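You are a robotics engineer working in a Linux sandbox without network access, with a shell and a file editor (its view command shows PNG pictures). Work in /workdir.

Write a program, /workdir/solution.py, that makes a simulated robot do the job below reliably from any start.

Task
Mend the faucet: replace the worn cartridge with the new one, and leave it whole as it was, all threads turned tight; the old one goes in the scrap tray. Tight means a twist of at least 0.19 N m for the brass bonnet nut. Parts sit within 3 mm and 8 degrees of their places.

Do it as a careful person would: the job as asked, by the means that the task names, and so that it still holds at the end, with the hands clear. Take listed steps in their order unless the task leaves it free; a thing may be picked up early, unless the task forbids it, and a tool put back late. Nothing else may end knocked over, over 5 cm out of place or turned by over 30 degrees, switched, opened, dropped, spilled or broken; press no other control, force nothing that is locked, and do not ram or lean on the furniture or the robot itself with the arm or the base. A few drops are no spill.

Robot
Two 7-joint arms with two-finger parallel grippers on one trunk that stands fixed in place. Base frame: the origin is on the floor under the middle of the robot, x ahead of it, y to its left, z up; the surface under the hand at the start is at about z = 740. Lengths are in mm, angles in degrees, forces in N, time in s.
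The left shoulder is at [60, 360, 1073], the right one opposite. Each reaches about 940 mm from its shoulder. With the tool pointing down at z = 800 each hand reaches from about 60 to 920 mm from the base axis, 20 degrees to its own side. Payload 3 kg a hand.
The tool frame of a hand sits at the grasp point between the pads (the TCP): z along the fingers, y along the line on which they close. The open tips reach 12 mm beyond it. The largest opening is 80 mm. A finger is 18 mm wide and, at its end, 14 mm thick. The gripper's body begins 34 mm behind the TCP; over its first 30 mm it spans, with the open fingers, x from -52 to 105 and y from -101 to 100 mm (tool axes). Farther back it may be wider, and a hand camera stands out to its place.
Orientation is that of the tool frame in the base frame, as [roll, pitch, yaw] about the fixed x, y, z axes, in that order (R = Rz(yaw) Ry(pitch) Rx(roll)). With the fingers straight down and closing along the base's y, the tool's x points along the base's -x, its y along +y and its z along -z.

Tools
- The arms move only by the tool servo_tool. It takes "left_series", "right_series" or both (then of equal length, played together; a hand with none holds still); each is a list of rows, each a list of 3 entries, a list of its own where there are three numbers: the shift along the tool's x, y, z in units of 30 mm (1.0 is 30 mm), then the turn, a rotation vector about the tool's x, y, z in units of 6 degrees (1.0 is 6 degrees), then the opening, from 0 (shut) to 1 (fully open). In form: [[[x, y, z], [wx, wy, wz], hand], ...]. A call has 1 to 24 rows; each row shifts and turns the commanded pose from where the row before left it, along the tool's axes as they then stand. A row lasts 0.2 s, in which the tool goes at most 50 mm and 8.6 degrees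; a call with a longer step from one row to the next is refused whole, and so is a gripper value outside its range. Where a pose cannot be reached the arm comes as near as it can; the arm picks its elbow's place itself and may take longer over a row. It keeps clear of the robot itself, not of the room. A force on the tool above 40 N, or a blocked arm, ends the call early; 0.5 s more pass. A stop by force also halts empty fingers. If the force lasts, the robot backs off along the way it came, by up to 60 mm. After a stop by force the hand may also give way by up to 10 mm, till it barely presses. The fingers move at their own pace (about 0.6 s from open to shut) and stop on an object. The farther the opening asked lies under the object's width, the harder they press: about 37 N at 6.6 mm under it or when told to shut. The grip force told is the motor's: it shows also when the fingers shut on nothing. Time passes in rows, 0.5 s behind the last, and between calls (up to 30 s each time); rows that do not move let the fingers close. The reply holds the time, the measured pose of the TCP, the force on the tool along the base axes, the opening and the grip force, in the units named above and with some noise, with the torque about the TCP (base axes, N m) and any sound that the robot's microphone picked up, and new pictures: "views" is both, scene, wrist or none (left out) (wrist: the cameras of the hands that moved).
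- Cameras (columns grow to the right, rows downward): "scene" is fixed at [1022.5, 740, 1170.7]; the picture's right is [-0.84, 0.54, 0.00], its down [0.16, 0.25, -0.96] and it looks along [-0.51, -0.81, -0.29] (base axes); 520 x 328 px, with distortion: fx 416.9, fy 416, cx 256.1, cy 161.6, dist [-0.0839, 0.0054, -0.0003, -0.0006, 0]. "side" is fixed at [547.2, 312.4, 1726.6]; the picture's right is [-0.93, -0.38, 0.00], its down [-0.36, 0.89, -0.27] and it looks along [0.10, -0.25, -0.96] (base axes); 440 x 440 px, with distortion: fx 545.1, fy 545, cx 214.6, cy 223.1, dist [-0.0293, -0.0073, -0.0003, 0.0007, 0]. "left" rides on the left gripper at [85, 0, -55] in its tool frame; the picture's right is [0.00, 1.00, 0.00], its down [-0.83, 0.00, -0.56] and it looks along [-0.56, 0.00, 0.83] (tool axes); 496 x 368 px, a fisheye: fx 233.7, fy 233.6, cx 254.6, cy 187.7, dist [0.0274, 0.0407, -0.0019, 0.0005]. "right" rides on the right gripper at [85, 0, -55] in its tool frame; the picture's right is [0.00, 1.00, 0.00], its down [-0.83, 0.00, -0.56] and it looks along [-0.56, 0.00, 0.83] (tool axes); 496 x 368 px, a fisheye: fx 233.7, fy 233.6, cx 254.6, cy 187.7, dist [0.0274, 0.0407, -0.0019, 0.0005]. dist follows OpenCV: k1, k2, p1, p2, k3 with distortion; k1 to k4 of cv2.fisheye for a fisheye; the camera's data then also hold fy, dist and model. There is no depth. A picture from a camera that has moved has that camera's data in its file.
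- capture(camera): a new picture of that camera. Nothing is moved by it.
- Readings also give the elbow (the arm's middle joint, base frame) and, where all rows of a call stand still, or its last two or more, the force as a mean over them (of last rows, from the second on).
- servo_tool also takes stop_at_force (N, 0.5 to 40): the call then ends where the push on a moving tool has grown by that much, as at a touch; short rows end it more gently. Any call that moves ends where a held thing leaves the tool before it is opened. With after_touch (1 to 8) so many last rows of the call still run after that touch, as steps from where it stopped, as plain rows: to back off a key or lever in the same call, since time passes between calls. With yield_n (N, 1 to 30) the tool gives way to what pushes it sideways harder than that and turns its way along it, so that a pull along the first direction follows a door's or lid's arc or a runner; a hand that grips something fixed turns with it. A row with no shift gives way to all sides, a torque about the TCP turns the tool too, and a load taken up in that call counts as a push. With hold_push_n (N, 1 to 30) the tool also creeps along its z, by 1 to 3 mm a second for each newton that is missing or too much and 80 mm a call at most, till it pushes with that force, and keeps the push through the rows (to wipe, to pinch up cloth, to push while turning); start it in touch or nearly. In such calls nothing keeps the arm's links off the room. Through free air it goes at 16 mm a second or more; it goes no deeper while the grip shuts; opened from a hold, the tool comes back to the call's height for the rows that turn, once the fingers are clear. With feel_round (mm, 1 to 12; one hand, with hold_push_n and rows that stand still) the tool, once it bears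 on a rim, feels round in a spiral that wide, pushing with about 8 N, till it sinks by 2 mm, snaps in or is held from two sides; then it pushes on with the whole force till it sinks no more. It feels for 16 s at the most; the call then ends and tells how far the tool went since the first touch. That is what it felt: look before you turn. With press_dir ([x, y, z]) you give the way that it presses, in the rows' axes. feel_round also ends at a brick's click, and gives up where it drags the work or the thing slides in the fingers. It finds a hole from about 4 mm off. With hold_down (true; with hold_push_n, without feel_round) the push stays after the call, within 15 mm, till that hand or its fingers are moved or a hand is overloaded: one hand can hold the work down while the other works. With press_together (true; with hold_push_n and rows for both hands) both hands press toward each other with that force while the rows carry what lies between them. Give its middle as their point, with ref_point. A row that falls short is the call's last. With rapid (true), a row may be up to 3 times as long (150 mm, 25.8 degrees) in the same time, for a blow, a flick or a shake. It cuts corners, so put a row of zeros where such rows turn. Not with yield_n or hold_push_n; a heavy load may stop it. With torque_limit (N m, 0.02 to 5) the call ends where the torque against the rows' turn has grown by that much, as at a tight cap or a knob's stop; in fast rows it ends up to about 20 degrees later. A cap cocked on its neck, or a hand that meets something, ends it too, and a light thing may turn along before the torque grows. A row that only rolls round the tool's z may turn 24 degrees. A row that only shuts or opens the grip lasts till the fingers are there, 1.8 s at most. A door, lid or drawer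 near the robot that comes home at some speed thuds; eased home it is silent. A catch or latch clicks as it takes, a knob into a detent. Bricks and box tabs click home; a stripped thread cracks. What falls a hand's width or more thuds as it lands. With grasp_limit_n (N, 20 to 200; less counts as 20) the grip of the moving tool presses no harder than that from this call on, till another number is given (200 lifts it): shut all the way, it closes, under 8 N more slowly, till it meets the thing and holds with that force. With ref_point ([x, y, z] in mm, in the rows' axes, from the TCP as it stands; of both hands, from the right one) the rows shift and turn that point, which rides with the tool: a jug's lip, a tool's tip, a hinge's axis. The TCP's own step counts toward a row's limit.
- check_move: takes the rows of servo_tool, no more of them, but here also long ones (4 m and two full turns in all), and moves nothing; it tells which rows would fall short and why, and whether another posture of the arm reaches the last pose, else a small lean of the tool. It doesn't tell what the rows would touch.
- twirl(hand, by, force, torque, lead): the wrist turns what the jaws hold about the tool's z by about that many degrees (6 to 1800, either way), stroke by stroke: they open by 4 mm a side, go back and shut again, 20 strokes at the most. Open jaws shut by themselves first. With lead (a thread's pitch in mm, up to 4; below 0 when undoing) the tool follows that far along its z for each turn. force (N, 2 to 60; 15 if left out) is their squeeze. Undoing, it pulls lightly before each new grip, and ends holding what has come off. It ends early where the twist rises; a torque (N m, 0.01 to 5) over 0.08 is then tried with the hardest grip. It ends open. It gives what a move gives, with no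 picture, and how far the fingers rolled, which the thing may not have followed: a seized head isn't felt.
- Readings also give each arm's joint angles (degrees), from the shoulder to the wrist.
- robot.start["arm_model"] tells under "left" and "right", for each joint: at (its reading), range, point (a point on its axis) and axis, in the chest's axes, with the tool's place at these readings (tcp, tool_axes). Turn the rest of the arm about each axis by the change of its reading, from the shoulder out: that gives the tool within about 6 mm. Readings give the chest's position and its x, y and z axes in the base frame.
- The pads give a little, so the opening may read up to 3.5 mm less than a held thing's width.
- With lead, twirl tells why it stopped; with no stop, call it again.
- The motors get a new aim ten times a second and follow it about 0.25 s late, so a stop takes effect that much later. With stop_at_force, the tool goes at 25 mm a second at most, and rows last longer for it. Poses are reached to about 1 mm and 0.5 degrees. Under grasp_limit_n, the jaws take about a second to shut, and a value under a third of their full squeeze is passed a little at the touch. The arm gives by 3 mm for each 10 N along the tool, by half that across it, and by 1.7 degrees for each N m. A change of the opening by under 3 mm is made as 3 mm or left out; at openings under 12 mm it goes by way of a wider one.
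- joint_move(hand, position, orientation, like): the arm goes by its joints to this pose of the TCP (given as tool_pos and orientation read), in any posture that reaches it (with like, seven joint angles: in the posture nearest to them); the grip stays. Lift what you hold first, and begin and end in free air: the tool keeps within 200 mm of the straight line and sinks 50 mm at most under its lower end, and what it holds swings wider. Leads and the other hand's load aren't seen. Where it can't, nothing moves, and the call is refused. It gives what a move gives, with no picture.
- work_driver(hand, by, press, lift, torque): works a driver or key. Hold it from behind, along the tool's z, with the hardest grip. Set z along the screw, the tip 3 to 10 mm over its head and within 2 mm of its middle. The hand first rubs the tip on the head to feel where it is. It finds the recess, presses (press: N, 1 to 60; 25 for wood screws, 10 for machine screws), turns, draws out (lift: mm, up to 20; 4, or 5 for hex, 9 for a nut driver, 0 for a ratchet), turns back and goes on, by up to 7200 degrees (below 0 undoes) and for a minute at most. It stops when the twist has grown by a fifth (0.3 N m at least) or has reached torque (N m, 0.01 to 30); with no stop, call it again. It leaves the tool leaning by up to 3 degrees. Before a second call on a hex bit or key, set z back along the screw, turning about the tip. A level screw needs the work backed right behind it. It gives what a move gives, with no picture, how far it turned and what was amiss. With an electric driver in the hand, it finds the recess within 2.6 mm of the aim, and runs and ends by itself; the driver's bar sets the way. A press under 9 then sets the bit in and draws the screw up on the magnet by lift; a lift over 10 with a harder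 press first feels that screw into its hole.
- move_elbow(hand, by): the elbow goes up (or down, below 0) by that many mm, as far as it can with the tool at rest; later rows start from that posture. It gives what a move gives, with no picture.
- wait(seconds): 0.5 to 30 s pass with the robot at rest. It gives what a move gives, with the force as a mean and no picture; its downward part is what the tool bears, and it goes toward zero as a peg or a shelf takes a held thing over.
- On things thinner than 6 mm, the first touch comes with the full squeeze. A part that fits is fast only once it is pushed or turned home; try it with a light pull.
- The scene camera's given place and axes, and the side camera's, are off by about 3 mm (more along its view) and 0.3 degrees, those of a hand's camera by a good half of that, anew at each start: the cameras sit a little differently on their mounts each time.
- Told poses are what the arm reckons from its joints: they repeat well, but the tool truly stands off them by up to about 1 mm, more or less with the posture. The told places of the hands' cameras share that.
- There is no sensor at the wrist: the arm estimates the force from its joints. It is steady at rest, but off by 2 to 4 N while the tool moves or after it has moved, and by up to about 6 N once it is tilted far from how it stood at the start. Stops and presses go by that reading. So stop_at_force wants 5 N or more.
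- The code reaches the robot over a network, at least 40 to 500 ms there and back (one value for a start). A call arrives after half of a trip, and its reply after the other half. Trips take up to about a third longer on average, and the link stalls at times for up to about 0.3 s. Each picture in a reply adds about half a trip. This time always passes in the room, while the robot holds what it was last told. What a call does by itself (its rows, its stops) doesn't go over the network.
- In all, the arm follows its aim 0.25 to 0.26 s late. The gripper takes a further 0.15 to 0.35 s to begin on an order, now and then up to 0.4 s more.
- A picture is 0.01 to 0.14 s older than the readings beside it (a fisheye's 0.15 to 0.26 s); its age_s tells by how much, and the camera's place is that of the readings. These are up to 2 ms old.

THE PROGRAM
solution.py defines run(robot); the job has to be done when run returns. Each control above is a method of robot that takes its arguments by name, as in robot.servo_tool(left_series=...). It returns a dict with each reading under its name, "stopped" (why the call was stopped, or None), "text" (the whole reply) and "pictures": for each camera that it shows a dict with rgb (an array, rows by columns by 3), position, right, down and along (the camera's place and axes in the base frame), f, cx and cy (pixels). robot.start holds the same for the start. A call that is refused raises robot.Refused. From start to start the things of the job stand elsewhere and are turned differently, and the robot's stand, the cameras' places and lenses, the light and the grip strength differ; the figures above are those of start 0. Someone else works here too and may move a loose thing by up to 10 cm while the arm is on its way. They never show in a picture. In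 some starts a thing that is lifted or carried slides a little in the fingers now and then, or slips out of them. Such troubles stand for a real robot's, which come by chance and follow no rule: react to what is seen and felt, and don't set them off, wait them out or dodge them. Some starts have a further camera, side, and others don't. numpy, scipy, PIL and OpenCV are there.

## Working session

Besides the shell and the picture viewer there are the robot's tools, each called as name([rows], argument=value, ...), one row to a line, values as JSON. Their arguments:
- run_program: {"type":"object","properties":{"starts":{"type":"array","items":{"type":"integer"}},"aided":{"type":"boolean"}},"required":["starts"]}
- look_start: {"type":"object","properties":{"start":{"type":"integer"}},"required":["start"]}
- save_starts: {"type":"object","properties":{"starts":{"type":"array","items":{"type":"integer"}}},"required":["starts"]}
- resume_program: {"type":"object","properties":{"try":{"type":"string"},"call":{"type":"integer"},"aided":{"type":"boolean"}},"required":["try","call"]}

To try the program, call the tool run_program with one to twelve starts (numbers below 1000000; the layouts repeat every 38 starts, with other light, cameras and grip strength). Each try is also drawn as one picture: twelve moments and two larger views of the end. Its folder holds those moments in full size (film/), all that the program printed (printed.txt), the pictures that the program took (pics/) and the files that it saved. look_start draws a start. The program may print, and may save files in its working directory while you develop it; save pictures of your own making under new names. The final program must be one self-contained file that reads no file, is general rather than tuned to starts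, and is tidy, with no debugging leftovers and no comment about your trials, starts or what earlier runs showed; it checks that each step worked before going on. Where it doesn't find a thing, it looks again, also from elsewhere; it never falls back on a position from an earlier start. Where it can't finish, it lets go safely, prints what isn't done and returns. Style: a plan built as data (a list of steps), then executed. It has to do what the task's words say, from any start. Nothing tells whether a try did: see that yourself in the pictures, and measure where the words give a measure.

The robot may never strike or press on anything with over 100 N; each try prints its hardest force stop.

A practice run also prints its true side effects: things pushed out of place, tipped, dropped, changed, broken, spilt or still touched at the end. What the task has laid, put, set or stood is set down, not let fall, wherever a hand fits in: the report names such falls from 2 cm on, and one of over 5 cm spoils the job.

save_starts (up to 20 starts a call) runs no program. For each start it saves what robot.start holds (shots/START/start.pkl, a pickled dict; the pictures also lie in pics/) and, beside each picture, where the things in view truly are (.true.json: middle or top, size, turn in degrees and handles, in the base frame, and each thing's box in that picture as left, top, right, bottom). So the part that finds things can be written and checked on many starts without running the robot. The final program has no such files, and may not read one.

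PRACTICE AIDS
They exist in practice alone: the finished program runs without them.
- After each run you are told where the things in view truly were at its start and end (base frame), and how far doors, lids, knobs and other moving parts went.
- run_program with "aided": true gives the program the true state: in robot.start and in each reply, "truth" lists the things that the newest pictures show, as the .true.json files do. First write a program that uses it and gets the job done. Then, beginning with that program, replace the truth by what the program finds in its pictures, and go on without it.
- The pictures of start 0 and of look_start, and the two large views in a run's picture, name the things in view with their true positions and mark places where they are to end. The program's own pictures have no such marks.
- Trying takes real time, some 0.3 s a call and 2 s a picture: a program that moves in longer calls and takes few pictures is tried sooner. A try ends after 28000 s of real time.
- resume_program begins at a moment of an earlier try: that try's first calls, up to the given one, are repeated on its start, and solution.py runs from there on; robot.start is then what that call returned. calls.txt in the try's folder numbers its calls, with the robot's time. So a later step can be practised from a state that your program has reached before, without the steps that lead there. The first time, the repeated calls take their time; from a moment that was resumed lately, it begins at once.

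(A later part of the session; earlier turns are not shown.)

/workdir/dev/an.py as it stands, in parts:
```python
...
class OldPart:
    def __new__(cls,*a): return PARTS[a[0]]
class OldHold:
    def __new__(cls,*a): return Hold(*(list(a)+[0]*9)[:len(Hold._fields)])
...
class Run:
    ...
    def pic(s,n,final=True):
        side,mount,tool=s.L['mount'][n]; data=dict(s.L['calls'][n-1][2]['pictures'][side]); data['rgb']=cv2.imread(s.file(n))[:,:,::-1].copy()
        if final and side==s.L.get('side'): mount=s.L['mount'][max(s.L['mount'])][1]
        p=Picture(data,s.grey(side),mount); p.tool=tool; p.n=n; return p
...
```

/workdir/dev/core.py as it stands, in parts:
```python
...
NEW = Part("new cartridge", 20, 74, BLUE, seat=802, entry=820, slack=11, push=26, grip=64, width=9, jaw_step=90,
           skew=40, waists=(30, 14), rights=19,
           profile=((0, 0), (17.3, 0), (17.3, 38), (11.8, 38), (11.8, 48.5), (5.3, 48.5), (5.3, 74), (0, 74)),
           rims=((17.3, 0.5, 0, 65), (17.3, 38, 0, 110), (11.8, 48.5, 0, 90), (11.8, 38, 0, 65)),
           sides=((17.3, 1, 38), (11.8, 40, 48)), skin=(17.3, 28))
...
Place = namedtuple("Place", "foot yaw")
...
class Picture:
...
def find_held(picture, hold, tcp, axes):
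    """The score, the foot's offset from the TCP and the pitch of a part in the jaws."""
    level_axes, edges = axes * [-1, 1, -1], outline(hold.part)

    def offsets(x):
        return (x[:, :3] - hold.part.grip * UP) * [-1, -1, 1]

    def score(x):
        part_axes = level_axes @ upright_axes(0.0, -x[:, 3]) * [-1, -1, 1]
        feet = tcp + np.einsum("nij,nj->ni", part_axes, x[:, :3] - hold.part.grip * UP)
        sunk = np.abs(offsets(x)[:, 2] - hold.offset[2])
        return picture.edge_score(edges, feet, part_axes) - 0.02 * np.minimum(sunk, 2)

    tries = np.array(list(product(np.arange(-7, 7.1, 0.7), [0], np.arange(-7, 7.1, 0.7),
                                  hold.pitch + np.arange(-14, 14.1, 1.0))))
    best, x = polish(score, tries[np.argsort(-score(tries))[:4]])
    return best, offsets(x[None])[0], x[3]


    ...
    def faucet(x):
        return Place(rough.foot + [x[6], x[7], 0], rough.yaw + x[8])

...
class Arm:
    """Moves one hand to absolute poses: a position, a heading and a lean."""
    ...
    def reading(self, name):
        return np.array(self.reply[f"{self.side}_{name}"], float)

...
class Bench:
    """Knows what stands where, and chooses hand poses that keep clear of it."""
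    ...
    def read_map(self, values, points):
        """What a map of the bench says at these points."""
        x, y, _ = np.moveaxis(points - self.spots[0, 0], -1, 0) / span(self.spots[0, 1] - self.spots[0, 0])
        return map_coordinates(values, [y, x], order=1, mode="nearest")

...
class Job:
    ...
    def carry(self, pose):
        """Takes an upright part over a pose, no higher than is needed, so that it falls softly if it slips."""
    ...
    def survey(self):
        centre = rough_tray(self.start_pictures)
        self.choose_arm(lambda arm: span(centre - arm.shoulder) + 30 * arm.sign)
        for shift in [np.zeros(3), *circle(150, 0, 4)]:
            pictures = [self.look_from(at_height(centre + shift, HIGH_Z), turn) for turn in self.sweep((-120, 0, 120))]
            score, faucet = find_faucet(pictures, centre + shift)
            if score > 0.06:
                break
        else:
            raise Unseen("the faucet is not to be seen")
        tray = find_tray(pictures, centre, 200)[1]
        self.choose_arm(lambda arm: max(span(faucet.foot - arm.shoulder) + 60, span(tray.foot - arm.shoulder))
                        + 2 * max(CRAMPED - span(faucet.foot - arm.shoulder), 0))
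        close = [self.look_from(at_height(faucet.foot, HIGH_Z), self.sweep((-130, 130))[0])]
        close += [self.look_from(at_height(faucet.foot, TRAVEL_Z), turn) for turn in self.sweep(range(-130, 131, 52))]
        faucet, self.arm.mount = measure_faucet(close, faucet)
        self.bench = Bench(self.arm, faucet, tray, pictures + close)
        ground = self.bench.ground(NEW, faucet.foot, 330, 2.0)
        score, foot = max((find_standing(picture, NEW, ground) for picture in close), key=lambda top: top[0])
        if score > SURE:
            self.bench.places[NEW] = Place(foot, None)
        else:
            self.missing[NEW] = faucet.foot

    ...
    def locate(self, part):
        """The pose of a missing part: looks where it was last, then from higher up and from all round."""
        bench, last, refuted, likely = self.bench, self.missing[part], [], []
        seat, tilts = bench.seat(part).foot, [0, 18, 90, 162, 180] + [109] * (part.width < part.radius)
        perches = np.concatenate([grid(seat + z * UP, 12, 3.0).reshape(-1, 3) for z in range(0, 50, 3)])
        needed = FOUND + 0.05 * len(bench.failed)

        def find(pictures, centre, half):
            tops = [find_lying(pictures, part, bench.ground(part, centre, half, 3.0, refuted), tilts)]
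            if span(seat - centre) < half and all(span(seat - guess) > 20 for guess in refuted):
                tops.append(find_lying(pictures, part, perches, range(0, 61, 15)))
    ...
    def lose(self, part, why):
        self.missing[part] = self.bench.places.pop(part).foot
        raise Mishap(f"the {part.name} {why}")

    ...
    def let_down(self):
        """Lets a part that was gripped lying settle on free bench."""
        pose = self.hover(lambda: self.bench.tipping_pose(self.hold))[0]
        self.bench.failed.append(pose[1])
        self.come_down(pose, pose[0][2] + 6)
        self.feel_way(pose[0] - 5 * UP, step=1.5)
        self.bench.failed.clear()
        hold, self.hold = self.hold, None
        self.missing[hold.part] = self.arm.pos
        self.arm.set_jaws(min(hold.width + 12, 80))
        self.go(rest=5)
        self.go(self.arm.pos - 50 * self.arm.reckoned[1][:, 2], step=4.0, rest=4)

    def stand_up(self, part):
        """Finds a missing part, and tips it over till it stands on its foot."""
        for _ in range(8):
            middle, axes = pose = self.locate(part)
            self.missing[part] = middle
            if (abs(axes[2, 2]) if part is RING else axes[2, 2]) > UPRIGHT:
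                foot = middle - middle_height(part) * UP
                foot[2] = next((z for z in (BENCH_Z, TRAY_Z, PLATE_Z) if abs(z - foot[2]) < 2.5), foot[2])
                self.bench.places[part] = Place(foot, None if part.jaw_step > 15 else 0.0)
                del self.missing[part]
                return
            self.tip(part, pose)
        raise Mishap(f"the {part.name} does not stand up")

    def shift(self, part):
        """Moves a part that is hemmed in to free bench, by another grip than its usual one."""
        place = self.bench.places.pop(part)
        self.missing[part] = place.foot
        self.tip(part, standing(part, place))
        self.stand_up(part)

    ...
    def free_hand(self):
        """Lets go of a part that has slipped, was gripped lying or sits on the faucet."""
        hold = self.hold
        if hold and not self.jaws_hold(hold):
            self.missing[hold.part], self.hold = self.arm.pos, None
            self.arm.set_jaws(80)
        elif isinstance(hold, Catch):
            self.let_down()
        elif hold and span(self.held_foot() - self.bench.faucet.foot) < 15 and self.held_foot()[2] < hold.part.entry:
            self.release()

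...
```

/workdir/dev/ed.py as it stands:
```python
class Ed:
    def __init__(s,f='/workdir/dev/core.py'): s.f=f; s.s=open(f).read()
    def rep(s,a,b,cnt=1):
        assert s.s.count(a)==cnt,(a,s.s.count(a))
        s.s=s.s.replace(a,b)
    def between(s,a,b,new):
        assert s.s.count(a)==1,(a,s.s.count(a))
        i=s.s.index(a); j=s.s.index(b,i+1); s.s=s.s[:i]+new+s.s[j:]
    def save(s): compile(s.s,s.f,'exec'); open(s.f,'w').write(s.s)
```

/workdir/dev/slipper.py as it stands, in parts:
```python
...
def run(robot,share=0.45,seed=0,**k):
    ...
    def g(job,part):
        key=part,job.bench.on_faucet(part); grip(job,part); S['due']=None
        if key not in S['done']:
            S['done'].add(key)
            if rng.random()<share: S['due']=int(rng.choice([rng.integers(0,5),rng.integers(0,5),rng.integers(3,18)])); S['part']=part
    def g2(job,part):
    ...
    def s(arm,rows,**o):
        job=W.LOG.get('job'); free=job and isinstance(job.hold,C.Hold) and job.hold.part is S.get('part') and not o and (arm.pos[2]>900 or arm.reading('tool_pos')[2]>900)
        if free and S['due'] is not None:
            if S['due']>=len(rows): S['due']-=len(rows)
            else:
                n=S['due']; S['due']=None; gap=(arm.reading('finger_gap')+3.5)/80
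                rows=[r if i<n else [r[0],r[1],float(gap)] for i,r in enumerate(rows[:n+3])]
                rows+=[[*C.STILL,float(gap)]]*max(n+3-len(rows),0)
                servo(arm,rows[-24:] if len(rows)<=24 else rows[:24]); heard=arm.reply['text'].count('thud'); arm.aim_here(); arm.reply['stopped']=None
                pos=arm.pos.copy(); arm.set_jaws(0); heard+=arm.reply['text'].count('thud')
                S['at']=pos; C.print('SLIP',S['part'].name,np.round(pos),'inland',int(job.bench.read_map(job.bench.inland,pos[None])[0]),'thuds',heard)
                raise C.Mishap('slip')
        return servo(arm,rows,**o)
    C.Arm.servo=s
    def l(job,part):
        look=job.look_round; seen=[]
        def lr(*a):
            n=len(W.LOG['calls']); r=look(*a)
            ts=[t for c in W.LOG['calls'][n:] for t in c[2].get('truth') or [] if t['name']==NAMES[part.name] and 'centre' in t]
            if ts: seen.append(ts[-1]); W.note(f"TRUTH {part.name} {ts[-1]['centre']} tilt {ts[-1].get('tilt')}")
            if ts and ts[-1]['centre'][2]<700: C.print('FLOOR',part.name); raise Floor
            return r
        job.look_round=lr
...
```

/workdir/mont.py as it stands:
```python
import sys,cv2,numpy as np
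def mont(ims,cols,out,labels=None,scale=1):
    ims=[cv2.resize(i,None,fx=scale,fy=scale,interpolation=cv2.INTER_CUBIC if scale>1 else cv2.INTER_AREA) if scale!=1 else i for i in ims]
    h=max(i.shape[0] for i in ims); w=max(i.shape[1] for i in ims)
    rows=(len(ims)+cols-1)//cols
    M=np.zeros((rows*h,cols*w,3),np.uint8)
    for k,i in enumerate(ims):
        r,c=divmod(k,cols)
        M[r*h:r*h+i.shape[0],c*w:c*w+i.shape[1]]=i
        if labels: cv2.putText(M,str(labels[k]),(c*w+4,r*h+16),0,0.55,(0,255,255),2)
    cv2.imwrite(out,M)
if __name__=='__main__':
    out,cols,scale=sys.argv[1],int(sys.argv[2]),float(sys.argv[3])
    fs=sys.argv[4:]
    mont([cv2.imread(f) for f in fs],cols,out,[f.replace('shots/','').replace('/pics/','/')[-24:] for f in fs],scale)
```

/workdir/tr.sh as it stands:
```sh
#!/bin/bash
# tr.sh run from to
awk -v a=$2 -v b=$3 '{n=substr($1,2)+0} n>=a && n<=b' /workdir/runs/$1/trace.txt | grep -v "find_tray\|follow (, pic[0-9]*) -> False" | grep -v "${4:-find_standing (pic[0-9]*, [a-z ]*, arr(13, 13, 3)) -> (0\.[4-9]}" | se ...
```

```bash
cd /workdir && cat > e1.py <<'E'
import sys; sys.path.insert(0,'dev')
from ed import Ed
e=Ed()
e.rep("[0], np.arange(-7, 7.1, 0.7),\n","[0], np.arange(-15.4, 7.1, 0.7),\n")
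e.rep("self.missing[NEW] = faucet.foot","self.missing[NEW] = faucet")
e.rep("self.bench, self.missing[part], [], []","self.bench, self.missing[part].foot, [], []")
e.rep("self.missing[part] = self.bench.places.pop(part).foot","self.missing[part] = self.bench.places.pop(part)")
e.rep("self.missing[hold.part] = self.arm.pos\n","self.missing[hold.part] = Place(self.arm.pos, 0.0)\n")
e.rep('''            self.missing[part] = middle
''','''            self.missing[part] = self.missing[part]._replace(foot=middle)
''')
e.rep('''                self.bench.places[part] = Place(foot, None if part.jaw_step > 15 else 0.0)
                del self.missing[part]
''','''                last_yaw = self.missing.pop(part).yaw
                self.bench.places[part] = Place(foot, None if part.jaw_step > 15 else last_yaw)
''')
e.rep('''        place = self.bench.places.pop(part)
        self.missing[part] = place.foot
''','''        self.missing[part] = place = self.bench.places.pop(part)
''')
e.rep('''            self.missing[hold.part], self.hold = self.arm.pos, None
''','''            yaw = self.arm.heading + hold.yaw if isinstance(hold, Hold) else 0.0
            self.missing[hold.part], self.hold = Place(self.arm.pos, yaw), None
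''')
e.save()
s=open('dev/slipper.py').read()
s=s.replace("int(rng.choice([rng.integers(0,5),rng.integers(0,5),rng.integers(3,18)]))","int(rng.integers(1,42))")
s=s.replace("and not o and (arm.pos[2]>900 or arm.reading('tool_pos')[2]>900)","and not o and S.get('carry')")
s=s.replace("    C.Arm.servo=s\n","""    C.Arm.servo=s; carry=C.Job.carry
    def c(job,pose):
        S['carry']=True
        try: carry(job,pose)
        finally: S['carry']=False
    C.Job.carry=c
""")
open('dev/slipper.py','w').write(s)
E
python3 e1.py; awk 'length>120' dev/core.py; cat > solution.py <<'E'
import sys; sys.path.insert(0,'/workdir/dev')
import slipper
def run(robot): slipper.run(robot,share=0.35,seed=13)
E
```

```text
(no output)
```

run_program(starts=[0,2,5,7,8,12,19,31], aided=true)

```text
start 0: the program ran to its end; ended at 1913 s after 640 calls; force stops 0; side effects: mixer lever on the floor; picture: runs/079_start0/film.png
truly, at the start (base frame, mm): new cartridge middle [454.0, -26.0, 777.0], turned 97.0 degrees; faucet lever middle [644.0, -35.0, 879.0], turned -135.0 degrees; chrome dome middle [619.0, -60.0, 834.0], turned -135.0 degrees; scrap tray top [601.0, 104.0, 744.0], turned -153.0 degrees; scrap tray middle [601.0, 104.0, 752.0], turned -153.0 degrees; faucet leaflet middle [849.0, -96.0, 873.0], turned -134.0 degrees; blue liner tile middle [745.0, 250.0, 748.0], turned -45.0 degrees; green tile middle [764.0, 320.0, 745.0], turned -135.0 degrees
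truly, at the end (base frame, mm): new cartridge middle [620.0, -61.0, 839.0], turned -135.0 degrees; limit ring middle [619.0, -60.0, 845.0], turned -135.0 degrees; faucet lever middle [543.0, -537.0, 14.0], turned -110.0 degrees; brass bonnet nut middle [619.0, -60.0, 833.0], turned -135.0 degrees; chrome dome middle [619.0, -60.0, 834.0], turned -135.0 degrees; worn cartridge middle [605.0, 104.0, 781.0], turned -100.0 degrees; scrap tray top [601.0, 104.0, 744.0], turned -153.0 degrees; scrap tray middle [601.0, 104.0, 752.0], turned -153.0 degrees; faucet leaflet middle [849.0, -96.0, 873.0], turned -134.0 degrees
[35] SLIP lever [562. -99. 921.] inland 141 thuds 1
[53]   rests 134 mm off, tilt 171 z 755
[60] take off the lever: the arm was stopped (stopped in row 7 (right hand): the held thing left the tool).
[216]   FALSE [440.0, -151.0, 754.0] [868. 313. 762.]
[216] take off the lever: there is no place for the lever within reach.
[317] take off the lever: the arm was stopped (out of reach).
[604] SLIP lever [ 537. -147.  902.] inland 90 thuds 1
[614]   rests 36 mm off, tilt 176 z 756
[640] FLOOR lever

start 2: the program ran to its end; ended at 704 s after 347 calls; force stops 0; side effects: none; picture: runs/079_start2/film.png
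truly, at the start (base frame, mm): new cartridge middle [619.0, -100.0, 777.0], turned -120.0 degrees; faucet lever middle [679.0, 71.0, 879.0], turned -135.0 degrees; chrome dome middle [654.0, 46.0, 834.0], turned -135.0 degrees; scrap tray top [669.0, 176.0, 744.0], turned 16.0 degrees; scrap tray middle [669.0, 176.0, 752.0], turned 16.0 degrees; blue liner tile middle [781.0, 356.0, 748.0], turned -45.0 degrees; green tile middle [800.0, 426.0, 745.0], turned -135.0 degrees; blue liner tile middle [876.0, 261.0, 748.0], turned -45.0 degrees; patterned tile middle [856.0, 371.0, 745.0], turned 45.0 degrees; long white tile middle [930.0, 296.0, 745.0], turned -45.0 degrees; green tile middle [856.0, 482.0, 745.0], turned -135.0 degrees
truly, at the end (base frame, mm): new cartridge middle [656.0, 45.0, 839.0], turned -135.0 degrees; faucet lever middle [680.0, 71.0, 879.0], turned -135.0 degrees; chrome dome middle [654.0, 46.0, 834.0], turned -136.0 degrees; worn cartridge middle [672.0, 175.0, 781.0], turned -130.0 degrees; scrap tray top [669.0, 176.0, 744.0], turned 16.0 degrees; faucet leaflet middle [839.0, -80.0, 873.0], turned -133.0 degrees; scrap tray middle [669.0, 176.0, 752.0], turned 16.0 degrees; blue liner tile middle [876.0, 261.0, 748.0], turned -45.0 degrees
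[169] push in the new cartridge: the new cartridge does not go home.
[347] The faucet is mended.

start 5: the program ran to its end; ended at 455 s after 242 calls; force stops 0; side effects: mixer nut on the floor; picture: runs/079_start5/film.png
truly, at the start (base frame, mm): new cartridge middle [437.0, 3.0, 777.0], turned 56.0 degrees; faucet lever middle [644.0, -35.0, 879.0], turned -135.0 degrees; chrome dome middle [619.0, -60.0, 834.0], turned -135.0 degrees; scrap tray top [661.0, 122.0, 744.0], turned -168.0 degrees; scrap tray middle [661.0, 122.0, 752.0], turned -168.0 degrees; blue liner tile middle [745.0, 250.0, 748.0], turned -45.0 degrees; faucet leaflet middle [912.0, -207.0, 873.0], turned -124.0 degrees; green tile middle [764.0, 320.0, 745.0], turned -135.0 degrees
truly, at the end (base frame, mm): new cartridge middle [620.0, -62.0, 839.0], turned -135.0 degrees; limit ring middle [619.0, -61.0, 845.0], turned -133.0 degrees; faucet lever middle [619.0, -241.0, 760.0], turned 135.0 degrees; chrome dome middle [518.0, -141.0, 764.0], turned -41.0 degrees; worn cartridge middle [663.0, 119.0, 781.0], turned -150.0 degrees; scrap tray top [661.0, 122.0, 744.0], turned -168.0 degrees; scrap tray middle [661.0, 122.0, 752.0], turned -168.0 degrees; faucet leaflet middle [912.0, -207.0, 873.0], turned -124.0 degrees; blue liner tile middle [841.0, 155.0, 748.0], turned -45.0 degrees; blue liner tile middle [745.0, 250.0, 748.0], turned -45.0 degrees; long white tile middle [894.0, 190.0, 745.0], turned -45.0 degrees; patterned tile middle [820.0, 264.0, 745.0], turned 45.0 degrees
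[162] SLIP new cartridge [438.   2. 840.] inland 65 thuds 0
[172]   rests 0 mm off, tilt 1 z 777
[232] SLIP nut [634. -35. 930.] inland 226 thuds 4
[242] FLOOR nut

start 7: the program ran to its end; ended at 854 s after 456 calls; force stops 0; side effects: none; picture: runs/079_start7/film.png
truly, at the start (base frame, mm): new cartridge middle [392.0, -486.0, 777.0], turned -120.0 degrees; faucet lever middle [531.0, -530.0, 879.0], turned -180.0 degrees; chrome dome middle [495.0, -530.0, 834.0], turned -180.0 degrees; scrap tray top [568.0, -404.0, 744.0], turned -152.0 degrees; scrap tray middle [568.0, -404.0, 752.0], turned -152.0 degrees
truly, at the end (base frame, mm): new cartridge middle [496.0, -532.0, 839.0], turned -180.0 degrees; faucet lever middle [531.0, -530.0, 879.0], turned -180.0 degrees; chrome dome middle [495.0, -530.0, 834.0], turned 180.0 degrees; worn cartridge middle [569.0, -406.0, 781.0], turned -173.0 degrees; scrap tray top [570.0, -402.0, 744.0], turned -152.0 degrees; scrap tray middle [570.0, -402.0, 752.0], turned -152.0 degrees; faucet leaflet middle [600.0, -785.0, 873.0], turned 180.0 degrees; blue liner tile middle [804.0, -535.0, 748.0], turned -90.0 degrees; blue liner tile middle [804.0, -400.0, 748.0], turned -90.0 degrees
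[135] SLIP worn cartridge [ 521. -488.  905.] inland 191 thuds 0
[153]   rests 62 mm off, tilt 90 z 756
[250] SLIP ring [ 578. -582.  864.] inland 205 thuds 1
[260]   rests 12 mm off, tilt 178 z 744
[456] The faucet is mended.

start 8: the program ran to its end; ended at 729 s after 359 calls; force stops 0; side effects: none; picture: runs/079_start8/film.png
truly, at the start (base frame, mm): new cartridge middle [572.0, -262.0, 777.0], turned -135.0 degrees; faucet lever middle [714.0, -106.0, 879.0], turned -135.0 degrees; chrome dome middle [689.0, -131.0, 834.0], turned -135.0 degrees; scrap tray top [624.0, -35.0, 744.0], turned -106.0 degrees; scrap tray middle [624.0, -35.0, 752.0], turned -106.0 degrees; blue liner tile middle [816.0, 180.0, 748.0], turned -45.0 degrees; green tile middle [835.0, 250.0, 745.0], turned -135.0 degrees; patterned tile middle [891.0, 194.0, 745.0], turned 45.0 degrees
truly, at the end (base frame, mm): new cartridge middle [691.0, -132.0, 839.0], turned -135.0 degrees; faucet lever middle [715.0, -105.0, 879.0], turned -135.0 degrees; chrome dome middle [689.0, -131.0, 834.0], turned -137.0 degrees; worn cartridge middle [627.0, -35.0, 781.0], turned -100.0 degrees; scrap tray top [624.0, -35.0, 744.0], turned -106.0 degrees; scrap tray middle [624.0, -35.0, 752.0], turned -106.0 degrees; faucet leaflet middle [958.0, -258.0, 873.0], turned -124.0 degrees; blue liner tile middle [911.0, 84.0, 748.0], turned -45.0 degrees
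[103] unscrew the nut: the arm was stopped (stopped in row 24 (right hand): the held thing left the tool).
[123] SLIP ring [ 800. -142.  795.] inland 208 thuds 0
[133]   rests 10 mm off, tilt 179 z 743
[165] push in the new cartridge: the arm was stopped (stopped in row 5 (right hand): the held thing left the tool).
[306] SLIP dome [ 546. -120.  843.] inland 110 thuds 0
[316]   rests 9 mm off, tilt 1 z 763
[359] The faucet is mended.

start 12: the program ran to its end; ended at 986 s after 515 calls; force stops 0; side effects: none; picture: runs/079_start12/film.png
truly, at the start (base frame, mm): new cartridge middle [597.0, -69.0, 777.0], turned 156.0 degrees; faucet lever middle [714.0, -106.0, 879.0], turned -135.0 degrees; chrome dome middle [689.0, -131.0, 834.0], turned -135.0 degrees; scrap tray top [700.0, 50.0, 744.0], turned -131.0 degrees; scrap tray middle [700.0, 50.0, 752.0], turned -131.0 degrees
truly, at the end (base frame, mm): new cartridge middle [691.0, -132.0, 839.0], turned -135.0 degrees; faucet lever middle [715.0, -106.0, 879.0], turned -135.0 degrees; chrome dome middle [689.0, -131.0, 834.0], turned -135.0 degrees; worn cartridge middle [703.0, 49.0, 781.0], turned -120.0 degrees; scrap tray top [700.0, 50.0, 744.0], turned -131.0 degrees; scrap tray middle [700.0, 50.0, 752.0], turned -131.0 degrees; faucet leaflet middle [1004.0, -258.0, 873.0], turned -145.0 degrees; blue liner tile middle [911.0, 84.0, 748.0], turned -45.0 degrees
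[36] SLIP lever [ 642. -275.  801.] inland 69 thuds 0
[46]   rests 19 mm off, tilt 0 z 754
[105] SLIP nut [ 626. -148.  916.] inland 147 thuds 1
[131]   rests 174 mm off, tilt 90 z 765
[231] SLIP new cartridge [ 683. -125.  906.] inland 202 thuds 0
[249]   rests 105 mm off, tilt 89 z 758
[335] SLIP nut [ 583. -117.  851.] inland 136 thuds 0
[345]   rests 42 mm off, tilt 90 z 765
[515] The faucet is mended.

start 19: the program ran to its end; ended at 642 s after 291 calls; force stops 0; side effects: mixer dome on the floor; picture: runs/079_start19/film.png
truly, at the start (base frame, mm): new cartridge middle [766.0, 123.0, 777.0], turned 154.0 degrees; faucet lever middle [644.0, 36.0, 879.0], turned -135.0 degrees; chrome dome middle [619.0, 11.0, 834.0], turned -135.0 degrees; scrap tray top [650.0, 183.0, 744.0], turned -142.0 degrees; scrap tray middle [650.0, 183.0, 752.0], turned -142.0 degrees; blue liner tile middle [745.0, 321.0, 748.0], turned -45.0 degrees; green tile middle [764.0, 391.0, 745.0], turned -135.0 degrees; blue liner tile middle [841.0, 226.0, 748.0], turned -45.0 degrees; patterned tile middle [820.0, 335.0, 745.0], turned 45.0 degrees; faucet leaflet middle [845.0, -126.0, 873.0], turned -129.0 degrees
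truly, at the end (base frame, mm): new cartridge middle [620.0, 9.0, 839.0], turned -135.0 degrees; faucet lever middle [439.0, -15.0, 760.0], turned 45.0 degrees; brass bonnet nut middle [619.0, 11.0, 833.0], turned -143.0 degrees; chrome dome middle [262.0, -274.0, 28.0], turned -99.0 degrees; worn cartridge middle [652.0, 181.0, 781.0], turned -150.0 degrees; scrap tray top [651.0, 183.0, 744.0], turned -142.0 degrees; scrap tray middle [651.0, 183.0, 752.0], turned -142.0 degrees; faucet leaflet middle [845.0, -126.0, 873.0], turned -129.0 degrees; blue liner tile middle [841.0, 226.0, 748.0], turned -45.0 degrees; blue liner tile middle [745.0, 321.0, 748.0], turned -45.0 degrees
[282] SLIP dome [598.  29. 935.] inland 199 thuds 2
[291] FLOOR dome

start 31: the program ran to its end; ended at 1176 s after 460 calls; force stops 0; side effects: none; picture: runs/079_start31/film.png
truly, at the start (base frame, mm): new cartridge middle [683.0, 71.0, 777.0], turned 124.0 degrees; faucet lever middle [679.0, -70.0, 879.0], turned -135.0 degrees; chrome dome middle [654.0, -95.0, 834.0], turned -135.0 degrees; scrap tray top [798.0, 58.0, 744.0], turned -146.0 degrees; blue liner tile middle [781.0, 215.0, 748.0], turned -45.0 degrees; scrap tray middle [798.0, 58.0, 752.0], turned -146.0 degrees; green tile middle [800.0, 285.0, 745.0], turned -135.0 degrees
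truly, at the end (base frame, mm): new cartridge middle [655.0, -97.0, 839.0], turned -135.0 degrees; faucet lever middle [679.0, -71.0, 879.0], turned -135.0 degrees; chrome dome middle [654.0, -95.0, 834.0], turned -123.0 degrees; worn cartridge middle [810.0, 61.0, 781.0], turned -171.0 degrees; scrap tray top [798.0, 58.0, 744.0], turned -146.0 degrees; faucet leaflet middle [917.0, -196.0, 873.0], turned -127.0 degrees; scrap tray middle [798.0, 58.0, 752.0], turned -146.0 degrees; blue liner tile middle [876.0, 119.0, 748.0], turned -45.0 degrees
[35] SLIP lever [567. -76. 885.] inland 153 thuds 1
[61]   rests 131 mm off, tilt 172 z 755
[235] SLIP new cartridge [672.   8. 879.] inland 171 thuds 0
[245]   rests 2 mm off, tilt 0 z 777
[284] SLIP ring [689. 114. 790.] inland 109 thuds 0
[294]   rests 23 mm off, tilt 0 z 743
[399] push the dome back on: the arm was stopped (stopped in row 6 (left hand): the held thing left the tool).
[460] The faucet is mended.
```

```bash
cd /workdir && cp dev/core.py dev/core_v13.py && ./tr.sh 079_start0 34 330 | grep -v "find_standing\|follow\|  mv\|lying_grasp\|check_move\|-> (0.00\|STEP" | sed 's/ x\[.*\]))/))/; s/, (0, 18, 90, 162, 180)//; s/(pic[0-9, pic]*), //' | cut -c1-150 | head -70; echo ....; ./tr.sh 079_start0 600 645 | grep -v "find_standing\|follow\|check_move\|-> (0.00" | cut -c1-230 | sed 's/F\[[^]]*\] Tz[^ ]*//' | grep -v "mv1[2-9] "
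```

```text
[35] PRINT SLIP lever [562. -99. 921.] inland 141 thuds 1
[35] PRINT While trying to take off the lever: slip.
[36] > stand_up (, lever)
[36] > locate (, lever)
[45] TRUTH lever [479.0, 48.0, 754.0] tilt 174
[45] find_lying (lever) -> (0.37, Pose([502.32  23.19 755.42] tilt172 top>98)) 9.1s
[45] find_lying (lever, range(0, 61, 15)) -> (0.31, Pose([602.86 -72.44 935.39] tilt44 top>-135)) 2.2s
[53] TRUTH lever [479.0, 48.0, 754.0] tilt 174
[53] find_lying (lever) -> (0.49, Pose([501.79  21.59 756.  ] tilt172 top>131)) 3.5s
[53] PRINT   rests 134 mm off, tilt 171 z 755
[53] > tip (, lever, Pose([501.79  21.59 756.  ] tilt172 top>131))
[54] best_pose (, lever, 10) -> ([503.34  22.36 769.53], 78.00, -44) 1.3s
[59] > let_down ()
[60] PRINT While trying to take off the lever: the arm was stopped (row 7 : the held thing left the tool; the commanded pose is now the measured one).
[61] > stand_up (, lever)
[61] > locate (, lever)
[71] TRUTH lever [460.0, 57.0, 753.0] tilt 175
[71] find_lying (lever) -> (0.34, Pose([482.69  30.28 755.37] tilt177 top>85)) 8.6s
[71] > tip (, lever, Pose([482.69  30.28 755.37] tilt177 top>85))
[72] best_pose (, lever, 10) -> ([483.1   31.83 768.86], 78.00, -48) 1.5s
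[77] > let_down ()
[80] best_pose (, lever, 20) -> ([ 480.65 -143.25  766.55], 120.00, 34.00)
[84] best_pose (, lever, 20) -> ([ 480.65 -143.25  766.55], 120.00, 34.00)
[94] > locate (, lever)
[104] TRUTH lever [440.0, -151.0, 754.0] tilt 90
[104] find_lying (lever) -> (0.31, Pose([ 468.58 -133.92  763.13] tilt91 top>130)) 9.0s
[112] TRUTH lever [440.0, -151.0, 754.0] tilt 90
[112] find_lying (lever) -> (0.26, Pose([ 467.52 -133.6   762.43] tilt88 top>130)) 3.4s
[120] TRUTH lever [440.0, -151.0, 754.0] tilt 90
[120] find_lying (lever) -> (0.23, Pose([ 666.68 -164.24  764.8 ] tilt88 top>-41)) 19.6s
[120] find_lying (lever, range(0, 61, 15)) -> (0.15, Pose([620.73 -67.1  907.07] tilt65 top>-45)) 3.8s
[128] TRUTH lever [440.0, -151.0, 754.0] tilt 90
[128] find_lying (lever) -> (0.14, Pose([ 644.56 -138.93  763.88] tilt86 top>-42)) 3.4s
[128] find_lying (lever) -> (0.23, Pose([ 433.69 -161.72  764.38] tilt90 top>119)) 20.0s
[128] find_lying (lever, range(0, 61, 15)) -> (0.15, Pose([620.73 -67.1  907.07] tilt65 top>-45)) 3.9s
[136] TRUTH lever [440.0, -151.0, 754.0] tilt 90
[136] find_lying (lever) -> (0.15, Pose([ 432.63 -162.42  762.25] tilt91 top>119)) 3.4s
[136] find_lying (lever) -> (0.18, Pose([ 587.34 -110.07  780.13] tilt89 top>44)) 19.3s
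[136] find_lying (lever, range(0, 61, 15)) -> (0.15, Pose([620.73 -67.1  907.07] tilt65 top>-45)) 4.0s
[144] TRUTH lever [440.0, -151.0, 754.0] tilt 90
[144] find_lying (lever) -> (0.22, Pose([ 704.06 -132.34  766.39] tilt93 top>134)) 26.2s
[144] find_lying (lever, range(0, 61, 15)) -> (0.10, Pose([603.1  -61.61 899.56] tilt29 top>-119)) 4.1s
[152] TRUTH lever [440.0, -151.0, 754.0] tilt 90
[152] find_lying (lever) -> (0.13, Pose([ 664.5  -121.05  762.19] tilt93 top>138)) 2.7s
[152] find_lying (lever) -> (0.22, Pose([ 656.16 -131.23  738.72] tilt88 top>133)) 24.5s
[152] find_lying (lever, range(0, 61, 15)) -> (0.10, Pose([603.1  -61.61 899.56] tilt29 top>-119)) 3.8s
[160] TRUTH lever [440.0, -151.0, 754.0] tilt 90
[160] find_lying (lever) -> (0.12, Pose([ 658.63 -131.68  762.29] tilt88 top>-45)) 2.7s
[160] find_lying (lever) -> (0.20, Pose([849.2   23.88 768.76] tilt93 top>139)) 23.2s
[160] find_lying (lever, range(0, 61, 15)) -> (0.10, Pose([603.1  -61.61 899.56] tilt29 top>-119)) 3.8s
[168] TRUTH lever [440.0, -151.0, 754.0] tilt 90
[168] find_lying (lever) -> (0.16, Pose([844.08  16.75 768.18] tilt92 top>-46)) 3.4s
[176] TRUTH lever [440.0, -151.0, 754.0] tilt 90
[176] find_lying (lever) -> (0.25, Pose([757.04 309.45 758.7 ] tilt151 top>-132)) 24.5s
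[176] find_lying (lever, range(0, 61, 15)) -> (0.16, Pose([630.28 -70.72 905.57] tilt60 top>-45)) 4.1s
[184] TRUTH lever [440.0, -151.0, 754.0] tilt 90
[184] find_lying (lever) -> (0.22, Pose([730.11 271.72 764.39] tilt85 top>43)) 3.4s
[184] find_lying (lever) -> (0.30, Pose([855.43 301.09 746.49] tilt157 top>-141)) 22.4s
[184] find_lying (lever, range(0, 61, 15)) -> (0.16, Pose([630.28 -70.72 905.57] tilt60 top>-45)) 3.6s
[192] TRUTH lever [440.0, -151.0, 754.0] tilt 90
[192] find_lying (lever) -> (0.28, Pose([868.39 313.37 761.81] tilt160 top>-127)) 2.7s
[192] find_lying (lever) -> (0.20, Pose([556.93 125.23 766.56] tilt94 top>-46)) 22.1s
[192] find_lying (lever, range(0, 61, 15)) -> (0.16, Pose([630.28 -70.72 905.57] tilt60 top>-45)) 3.5s
[200] TRUTH lever [440.0, -151.0, 754.0] tilt 90
[200] find_lying (lever) -> (0.20, Pose([708.67   0.38 760.34] tilt90 top>121)) 19.0s
[200] find_lying (lever, range(0, 61, 15)) -> (0.17, Pose([616.8  -80.62 937.01] tilt61 top>-45)) 3.7s
[208] TRUTH lever [440.0, -151.0, 754.0] tilt 90
[208] find_lying (lever) -> (0.13, Pose([706.49  48.57 761.37] tilt87 top>-46)) 3.2s
[208] find_lying (lever) -> (0.17, Pose([641.73  53.87 763.47] tilt87 top>133)) 18.1s
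[208] find_lying (lever, range(0, 61, 15)) -> (0.17, Pose([616.8  -80.62 937.01] tilt61 top>-45)) 3.6s
....
[600]    mv1 t1797.4 [510.9, -175.5, 808.1] [-179.8, 0.1, -174.0]  g67.9   
[601] > grip (, lever)
[602]    mv1 t1802.5 [510.7, -175.7, 761.3] [179.9, -0.2, -174.0]  g44.4   
[604]    mv1 t1808.4 [537.1, -147.4, 902.0] [179.9, 0.1, -164.2]  g0.0   
[604] PRINT SLIP lever [ 537. -147.  902.] inland 90 thuds 1
[604] PRINT While trying to push the lever back on: slip.
[605]    mv1 t1810.0 [537.1, -147.4, 902.0] [179.9, 0.1, -164.2]  g80.0   
[605] > stand_up (, lever)
[605] > locate (, lever)
[606]    mv1 t1811.1 [537.6, -147.3, 935.1] [179.8, 0.1, -164.2]  g80.0   
[614] TRUTH lever [592.0, -168.0, 754.0] tilt 174
[614] find_lying ((pic608, pic610, pic612, pic614), lever, (0, 18, 90, 162, 180)) -> (0.48, Pose([ 557.81 -177.14  756.37] tilt176 top>30 x[0.96 0.26 0.06])) 10.5s
[614] find_lying ((pic608, pic610, pic612, pic614), lever, range(0, 61, 15)) -> (0.12, Pose([631.52 -66.93 888.22] tilt45 top>-54 x[-0.87 -0.48  0.13])) 2.8s
[614] PRINT   rests 36 mm off, tilt 176 z 756
[614] > tip (, lever, Pose([ 557.81 -177.14  756.37] tilt176 top>30 x[0.96 0.26 0.06]))
[614] best_pose (, lever, 10) -> ([ 557.01 -177.13  770.81], -72.00, 8) 1.5s
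[614] lying_grasp (, lever, Pose([ 557.81 -177.14  756.37] tilt176 top>30 x[0.96 0.26 0.06])) -> (([ 557.01 -177.13  770.81], -72.00, 8), Catch(lever,[ 1.75  0.75 14.34],up[0.15 0.07 0.99],lean-56,h31
[615]    mv24 t1849.1 [560.3, -146.0, 934.8] [179.7, 5.2, -155.1]  g62.1   
[617]    mv3 t1854.1 [553.6, -166.5, 847.9] [179.9, 7.9, 108.0]  g62.1   
[618]    mv20 t1858.9 [557.0, -176.6, 771.9] [-179.7, 8.1, 108.1]  g62.1 {'saf': 7}  
[619]    mv1 t1860.8 [556.9, -176.9, 771.9] [-179.8, 8.1, 108.1]  g45.5   
[619] > let_down ()
[621] best_pose (, lever, 20) -> ([416.99 -71.37 771.18], 80.00, -56.00)
[622]    mv21 t1871.2 [417.1, -71.7, 935.1] [-179.8, 0.0, -100.2]  g44.6   
[623]    mv9 t1873.8 [417.1, -71.4, 935.5] [-179.7, -55.9, -100.1]  g44.6   
[625]    mv8 t1876.9 [416.9, -71.6, 855.8] [179.9, -56.3, -99.8]  g44.6   
[626]    mv20 t1881.7 [416.8, -70.6, 776.7] [-180.0, -56.2, -99.9]  g44.6 {'saf': 7}  
[627]    mv8 t1883.8 [416.9, -70.5, 771.9] [179.9, -56.2, -99.9]  g44.6 {'saf': 7} STOP row 6 : force 
[628]    mv1 t1885.0 [416.9, -70.5, 771.9] [179.9, -56.2, -99.9]  g57.7   
[629]    mv6 t1887.0 [416.9, -70.5, 771.9] [179.9, -56.2, -99.9]  g57.7   ['heard: thud, thud']
[630] > locate (, lever)
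[631]    mv4 t1892.8 [424.8, -31.2, 934.9] [179.9, -55.9, -100.1]  g57.7   
[632]    mv8 t1895.2 [424.5, -30.4, 934.7] [179.8, 0.1, -100.2]  g57.7   
[640] TRUTH lever [543.0, -537.0, 14.0] tilt 174
[640] PRINT FLOOR lever
```

```bash
cd /workdir && ./tr.sh 079_start2 158 182 | grep -v "follow" | cut -c1-190
```

```text
[158]    mv1 t321.4 [617.7, -98.0, 804.2] [-179.9, 0.0, 150.7] F[0.4, 2.9, 1.5] Tz0.11 g9.0   
[159]    mv24 t327.1 [649.3, 26.9, 905.4] [-179.8, 0.1, 137.2] F[-0.2, 1.1, 1.3] Tz0.05 g9.0   
[160]    mv3 t328.8 [653.6, 46.2, 905.7] [-179.9, 0.0, 134.6] F[1.6, 0.9, 0.7] Tz0.02 g9.0   
[161] find_held (pic161, Hold(new cartridge,[ -0.  -0. -64.],p0.0,y90.0), [653.6  46.2 905.7]) -> (0.69, [  0.92   0.   -64.48], 1.09) 1.3s
[161] Hold(new cartridge,[  0.92   0.   -64.48],p1.1,y90.0)
[162]    mv1 t331.7 [654.5, 46.2, 905.6] [179.8, 1.1, 134.6] F[1.8, 1.0, 0.6] Tz-0.01 g9.0   
[163]    mv1 t332.7 [653.3, 46.2, 905.4] [179.9, 1.1, 134.6] F[1.8, 1.4, 1.2] Tz0.03 g9.0   
[164]    mv5 t334.6 [653.6, 47.4, 888.5] [179.9, 1.1, 134.6] F[0.2, 2.9, 1.7] Tz0.22 g9.0 {'saf': 7}  
[165]    mv1 t335.7 [653.7, 47.3, 887.5] [179.9, 1.1, 134.6] F[-0.3, 2.8, 2.4] Tz0.21 g9.0   
[166]    mv11 t338.4 [653.6, 46.3, 871.1] [179.9, 1.1, 135.1] F[-0.2, 0.4, 3.1] Tz0.09 g9.0 {'saf': 7} STOP row 9 : force 
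[167]    mv20 t341.8 [653.8, 46.5, 871.0] [179.9, 1.2, 135.1] F[-0.2, 0.7, 3.4] Tz0.08 g9.0 {'saf': 26} STOP row 12 : force 
[168]    mv19 t345.2 [654.3, 46.6, 871.2] [179.9, 1.2, 135.1] F[-0.6, 1.0, 5.8] Tz0.06 g9.0 {'saf': 35.0} STOP row 13 : force 
[169]    mv10 t347.7 [654.4, 46.7, 871.0] [180.0, 1.4, 135.1] F[-0.6, 1.4, 6.6] Tz0.08 g9.0 {'saf': 35.0} STOP row 8 : force 
[169] PRINT While trying to push in the new cartridge: the new cartridge does not go home.
[169] > release ()
[170]    mv1 t349.6 [654.4, 46.7, 870.8] [-179.9, 1.3, 135.1] F[-0.4, 0.6, 3.0] Tz0.08 g25.1   
[170] STEP push in the new cartridge
[170] > lower_onto_faucet (, new cartridge)
[170] > take (, new cartridge)
[171]    mv2 t350.9 [653.1, 46.8, 933.7] [-179.9, 1.3, 135.1] F[0.5, 2.9, 0.7] Tz-0.01 g25.1   
[172]    mv4 t352.5 [654.7, 46.1, 935.2] [180.0, 0.1, 107.1] F[0.2, 3.5, 1.6] Tz0.08 g22.0   
[173]    move_elbow [265.0, 262.2, 1307.0] [24.0, 29.6, 4.4, 97.4, -2.6, 52.9, -43.2]
[174]    mv2 t355.0 [654.5, 45.9, 935.2] [179.7, -0.1, 135.0] F[0.4, 1.3, 0.7] Tz0.0 g22.0   
[175]    mv2 t356.3 [654.3, 46.4, 876.1] [-179.9, -0.1, 134.7] F[0.6, 0.6, 0.3] Tz0.05 g22.0   
[176]    mv1 t357.3 [654.1, 46.2, 870.8] [-179.9, -0.1, 134.7] F[1.0, 1.3, 0.4] Tz0.03 g22.0   
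[176] > grip (, new cartridge)
[177]    mv1 t358.8 [654.2, 46.2, 870.9] [-179.9, 0.0, 134.8] F[1.1, 1.3, 0.5] Tz0.05 g9.0   
[178]    mv10 t361.6 [654.5, 45.9, 884.4] [-179.9, 0.0, 134.7] F[0.9, 2.0, -0.5] Tz-0.06 g9.0   
[179]    mv5 t363.5 [654.4, 46.0, 905.2] [-179.9, 0.0, 134.7] F[-0.6, 2.4, -0.5] Tz0.02 g9.0   
[180] find_held (pic180, Hold(new cartridge,[ -0.  -0. -64.],p0.0,y90.0), [654.4  46.  905.2]) -> (0.70, [  0.94  -0.04 -64.43], 0.55) 1.2s
[180] Hold(new cartridge,[  0.94  -0.04 -64.43],p0.6,y90.0)
[181]    mv1 t366.4 [654.2, 46.0, 905.1] [179.8, 0.3, 134.7] F[0.1, 2.2, -0.4] Tz0.0 g9.0   
[182]    mv1 t367.4 [653.6, 46.7, 905.0] [-179.8, 0.7, 134.7] F[0.5, 2.4, 0.0] Tz0.08 g9.0   
```

```bash
cd /workdir && cat dev/an.py | head -50; cat > t75.py <<'E'
import sys; sys.path.insert(0,'dev')
from an import *
R=Run('079_start0'); b=R.L['bench']
B=C.Bench.__new__(C.Bench); vars(B).update(b)
for p in ([417,-71,740],[480,-143,740],[468,-134,740]): print(p,B.read_map(B.inland,np.array([p],float)),B.read_map(B.room,np.array([p],float)))
ims=[R.pic(n).rgb for n in (624,634,100,102)]
cv2.imwrite('view/c1.png',np.vstack([np.hstack(ims[:2]),np.hstack(ims[2:])])[...,::-1])
E
python3 t75.py
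```

```text
import sys,pickle,glob,os,cv2,numpy as np
sys.path.insert(0,'/workdir'); sys.path.insert(0,'/workdir/dev')
import core
from core import *
from mont import mont
np.set_printoptions(precision=2,suppress=True,linewidth=200)
NAMES={'lever':'faucet lever','dome':'chrome dome','nut':'brass bonnet nut','ring':'limit ring','new cartridge':'new cartridge','worn cartridge':'worn cartridge'}
PARTS={p.name:p for p in (LEVER,DOME,NUT,RING,NEW,WORN)}
class OldPart:
    def __new__(cls,*a): return PARTS[a[0]]
class OldHold:
    def __new__(cls,*a): return Hold(*(list(a)+[0]*9)[:len(Hold._fields)])
class U(pickle.Unpickler):
    def find_class(s,m,n): return {'Part':OldPart,'Hold':OldHold}.get(n) or super().find_class(m,n)
class Run:
    def __init__(s,d):
        s.d=d if os.path.isdir(d) else glob.glob(f'/workdir/runs/{d}')[0]; s.L=U(open(s.d+'/log.pkl','rb')).load(); s.name=os.path.basename(s.d); s.start=int(s.name.split('start')[1])
    def pic(s,n,final=True):
        side,mount,tool=s.L['mount'][n]; data=dict(s.L['calls'][n-1][2]['pictures'][side]); data['rgb']=cv2.imread(s.file(n))[:,:,::-1].copy()
        if final and side==s.L.get('side'): mount=s.L['mount'][max(s.L['mount'])][1]
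        p=Picture(data,s.grey(side),mount); p.tool=tool; p.n=n; return p
    def grey(s,side):
        if not hasattr(s,'g'): s.g={}
        if side not in s.g: s.g[side]=np.concatenate([cv2.imread(s.file(k))[-12:-4:2,100:400:4,::-1] for k in [k for k in sorted(s.L['mount']) if s.L['mount'][k][0]==side][:10]])
        return s.g[side]
    def file(s,n):
        fs=sorted((f for f in glob.glob(s.d+'/pics/*.png') if int(os.path.basename(f).split('_')[0])>0),key=lambda f:int(os.path.basename(f).split('_')[0])); ns=sorted(s.L['mount'])
        return fs[len(fs)-len(ns)+ns.index(n)]
    def truth(s,n,name):
        for t in s.L['calls'][n-1][2].get('truth') or []:
            if t['name']==NAMES.get(name,name) and 'centre' in t: return t
    def trace(s,name): return [(n,a,r) for n,k,a,r in s.L['trace'] if k==name]
def runs(*pats): return [Run(d) for p in pats for d in sorted(glob.glob(f'/workdir/runs/{p}_start*'),key=lambda d:int(d.split('start')[-1])) if os.path.exists(d+'/log.pkl')]
def crop(p,pts,size=300,col=None,margin=1.3):
    uv=p.project(pts); lo=uv.min(0); hi=uv.max(0); cc=(lo+hi)/2; z=size/(hi-lo).max()/margin
    im=cv2.warpAffine(p.rgb[:,:,::-1],np.float32([[z,0,size/2-z*cc[0]],[0,z,size/2-z*cc[1]]]),(size,size),flags=cv2.INTER_CUBIC); im=np.clip(im*1.3,0,255).astype(np.uint8)
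    for i,q in enumerate((uv-cc)*z+size/2): cv2.circle(im,tuple(np.round(q).astype(int)),1,(0,255,0) if col is None else col[i],-1)
    return im
def held_points(p,part,off,pitch):
    tcp,axes=p.tool; A=axes*[-1,1,-1]@upright_axes(0.,-pitch); foot=tcp+A@off
    return foot,A,foot+outline(part)[0]@(A*[-1,-1,1]).TTraceback (most recent call last):
  File "/workdir/t75.py", line 4, in <module>
    B=C.Bench.__new__(C.Bench); vars(B).update(b)
      ^
NameError: name 'C' is not defined
```

View /workdir/view/c1.png

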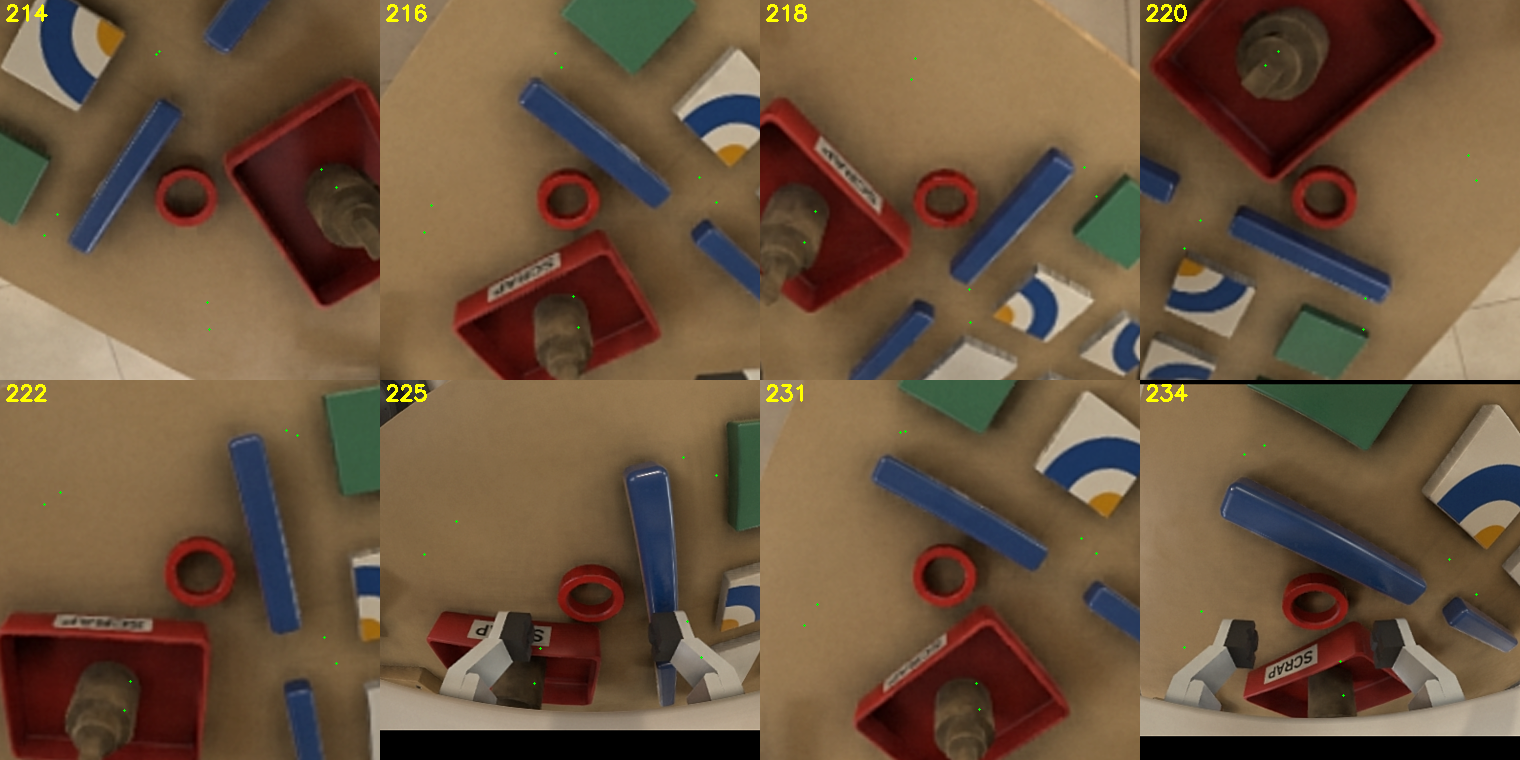

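```bash
cd /workdir && sed -i 's/C\.Bench/Bench/g' t75.py && python3 t75.py
```

```text
[417, -71, 740] [59.72] [27.45]
[480, -143, 740] [53.42] [49.22]
[468, -134, 740] [51.32] [47.12]
```

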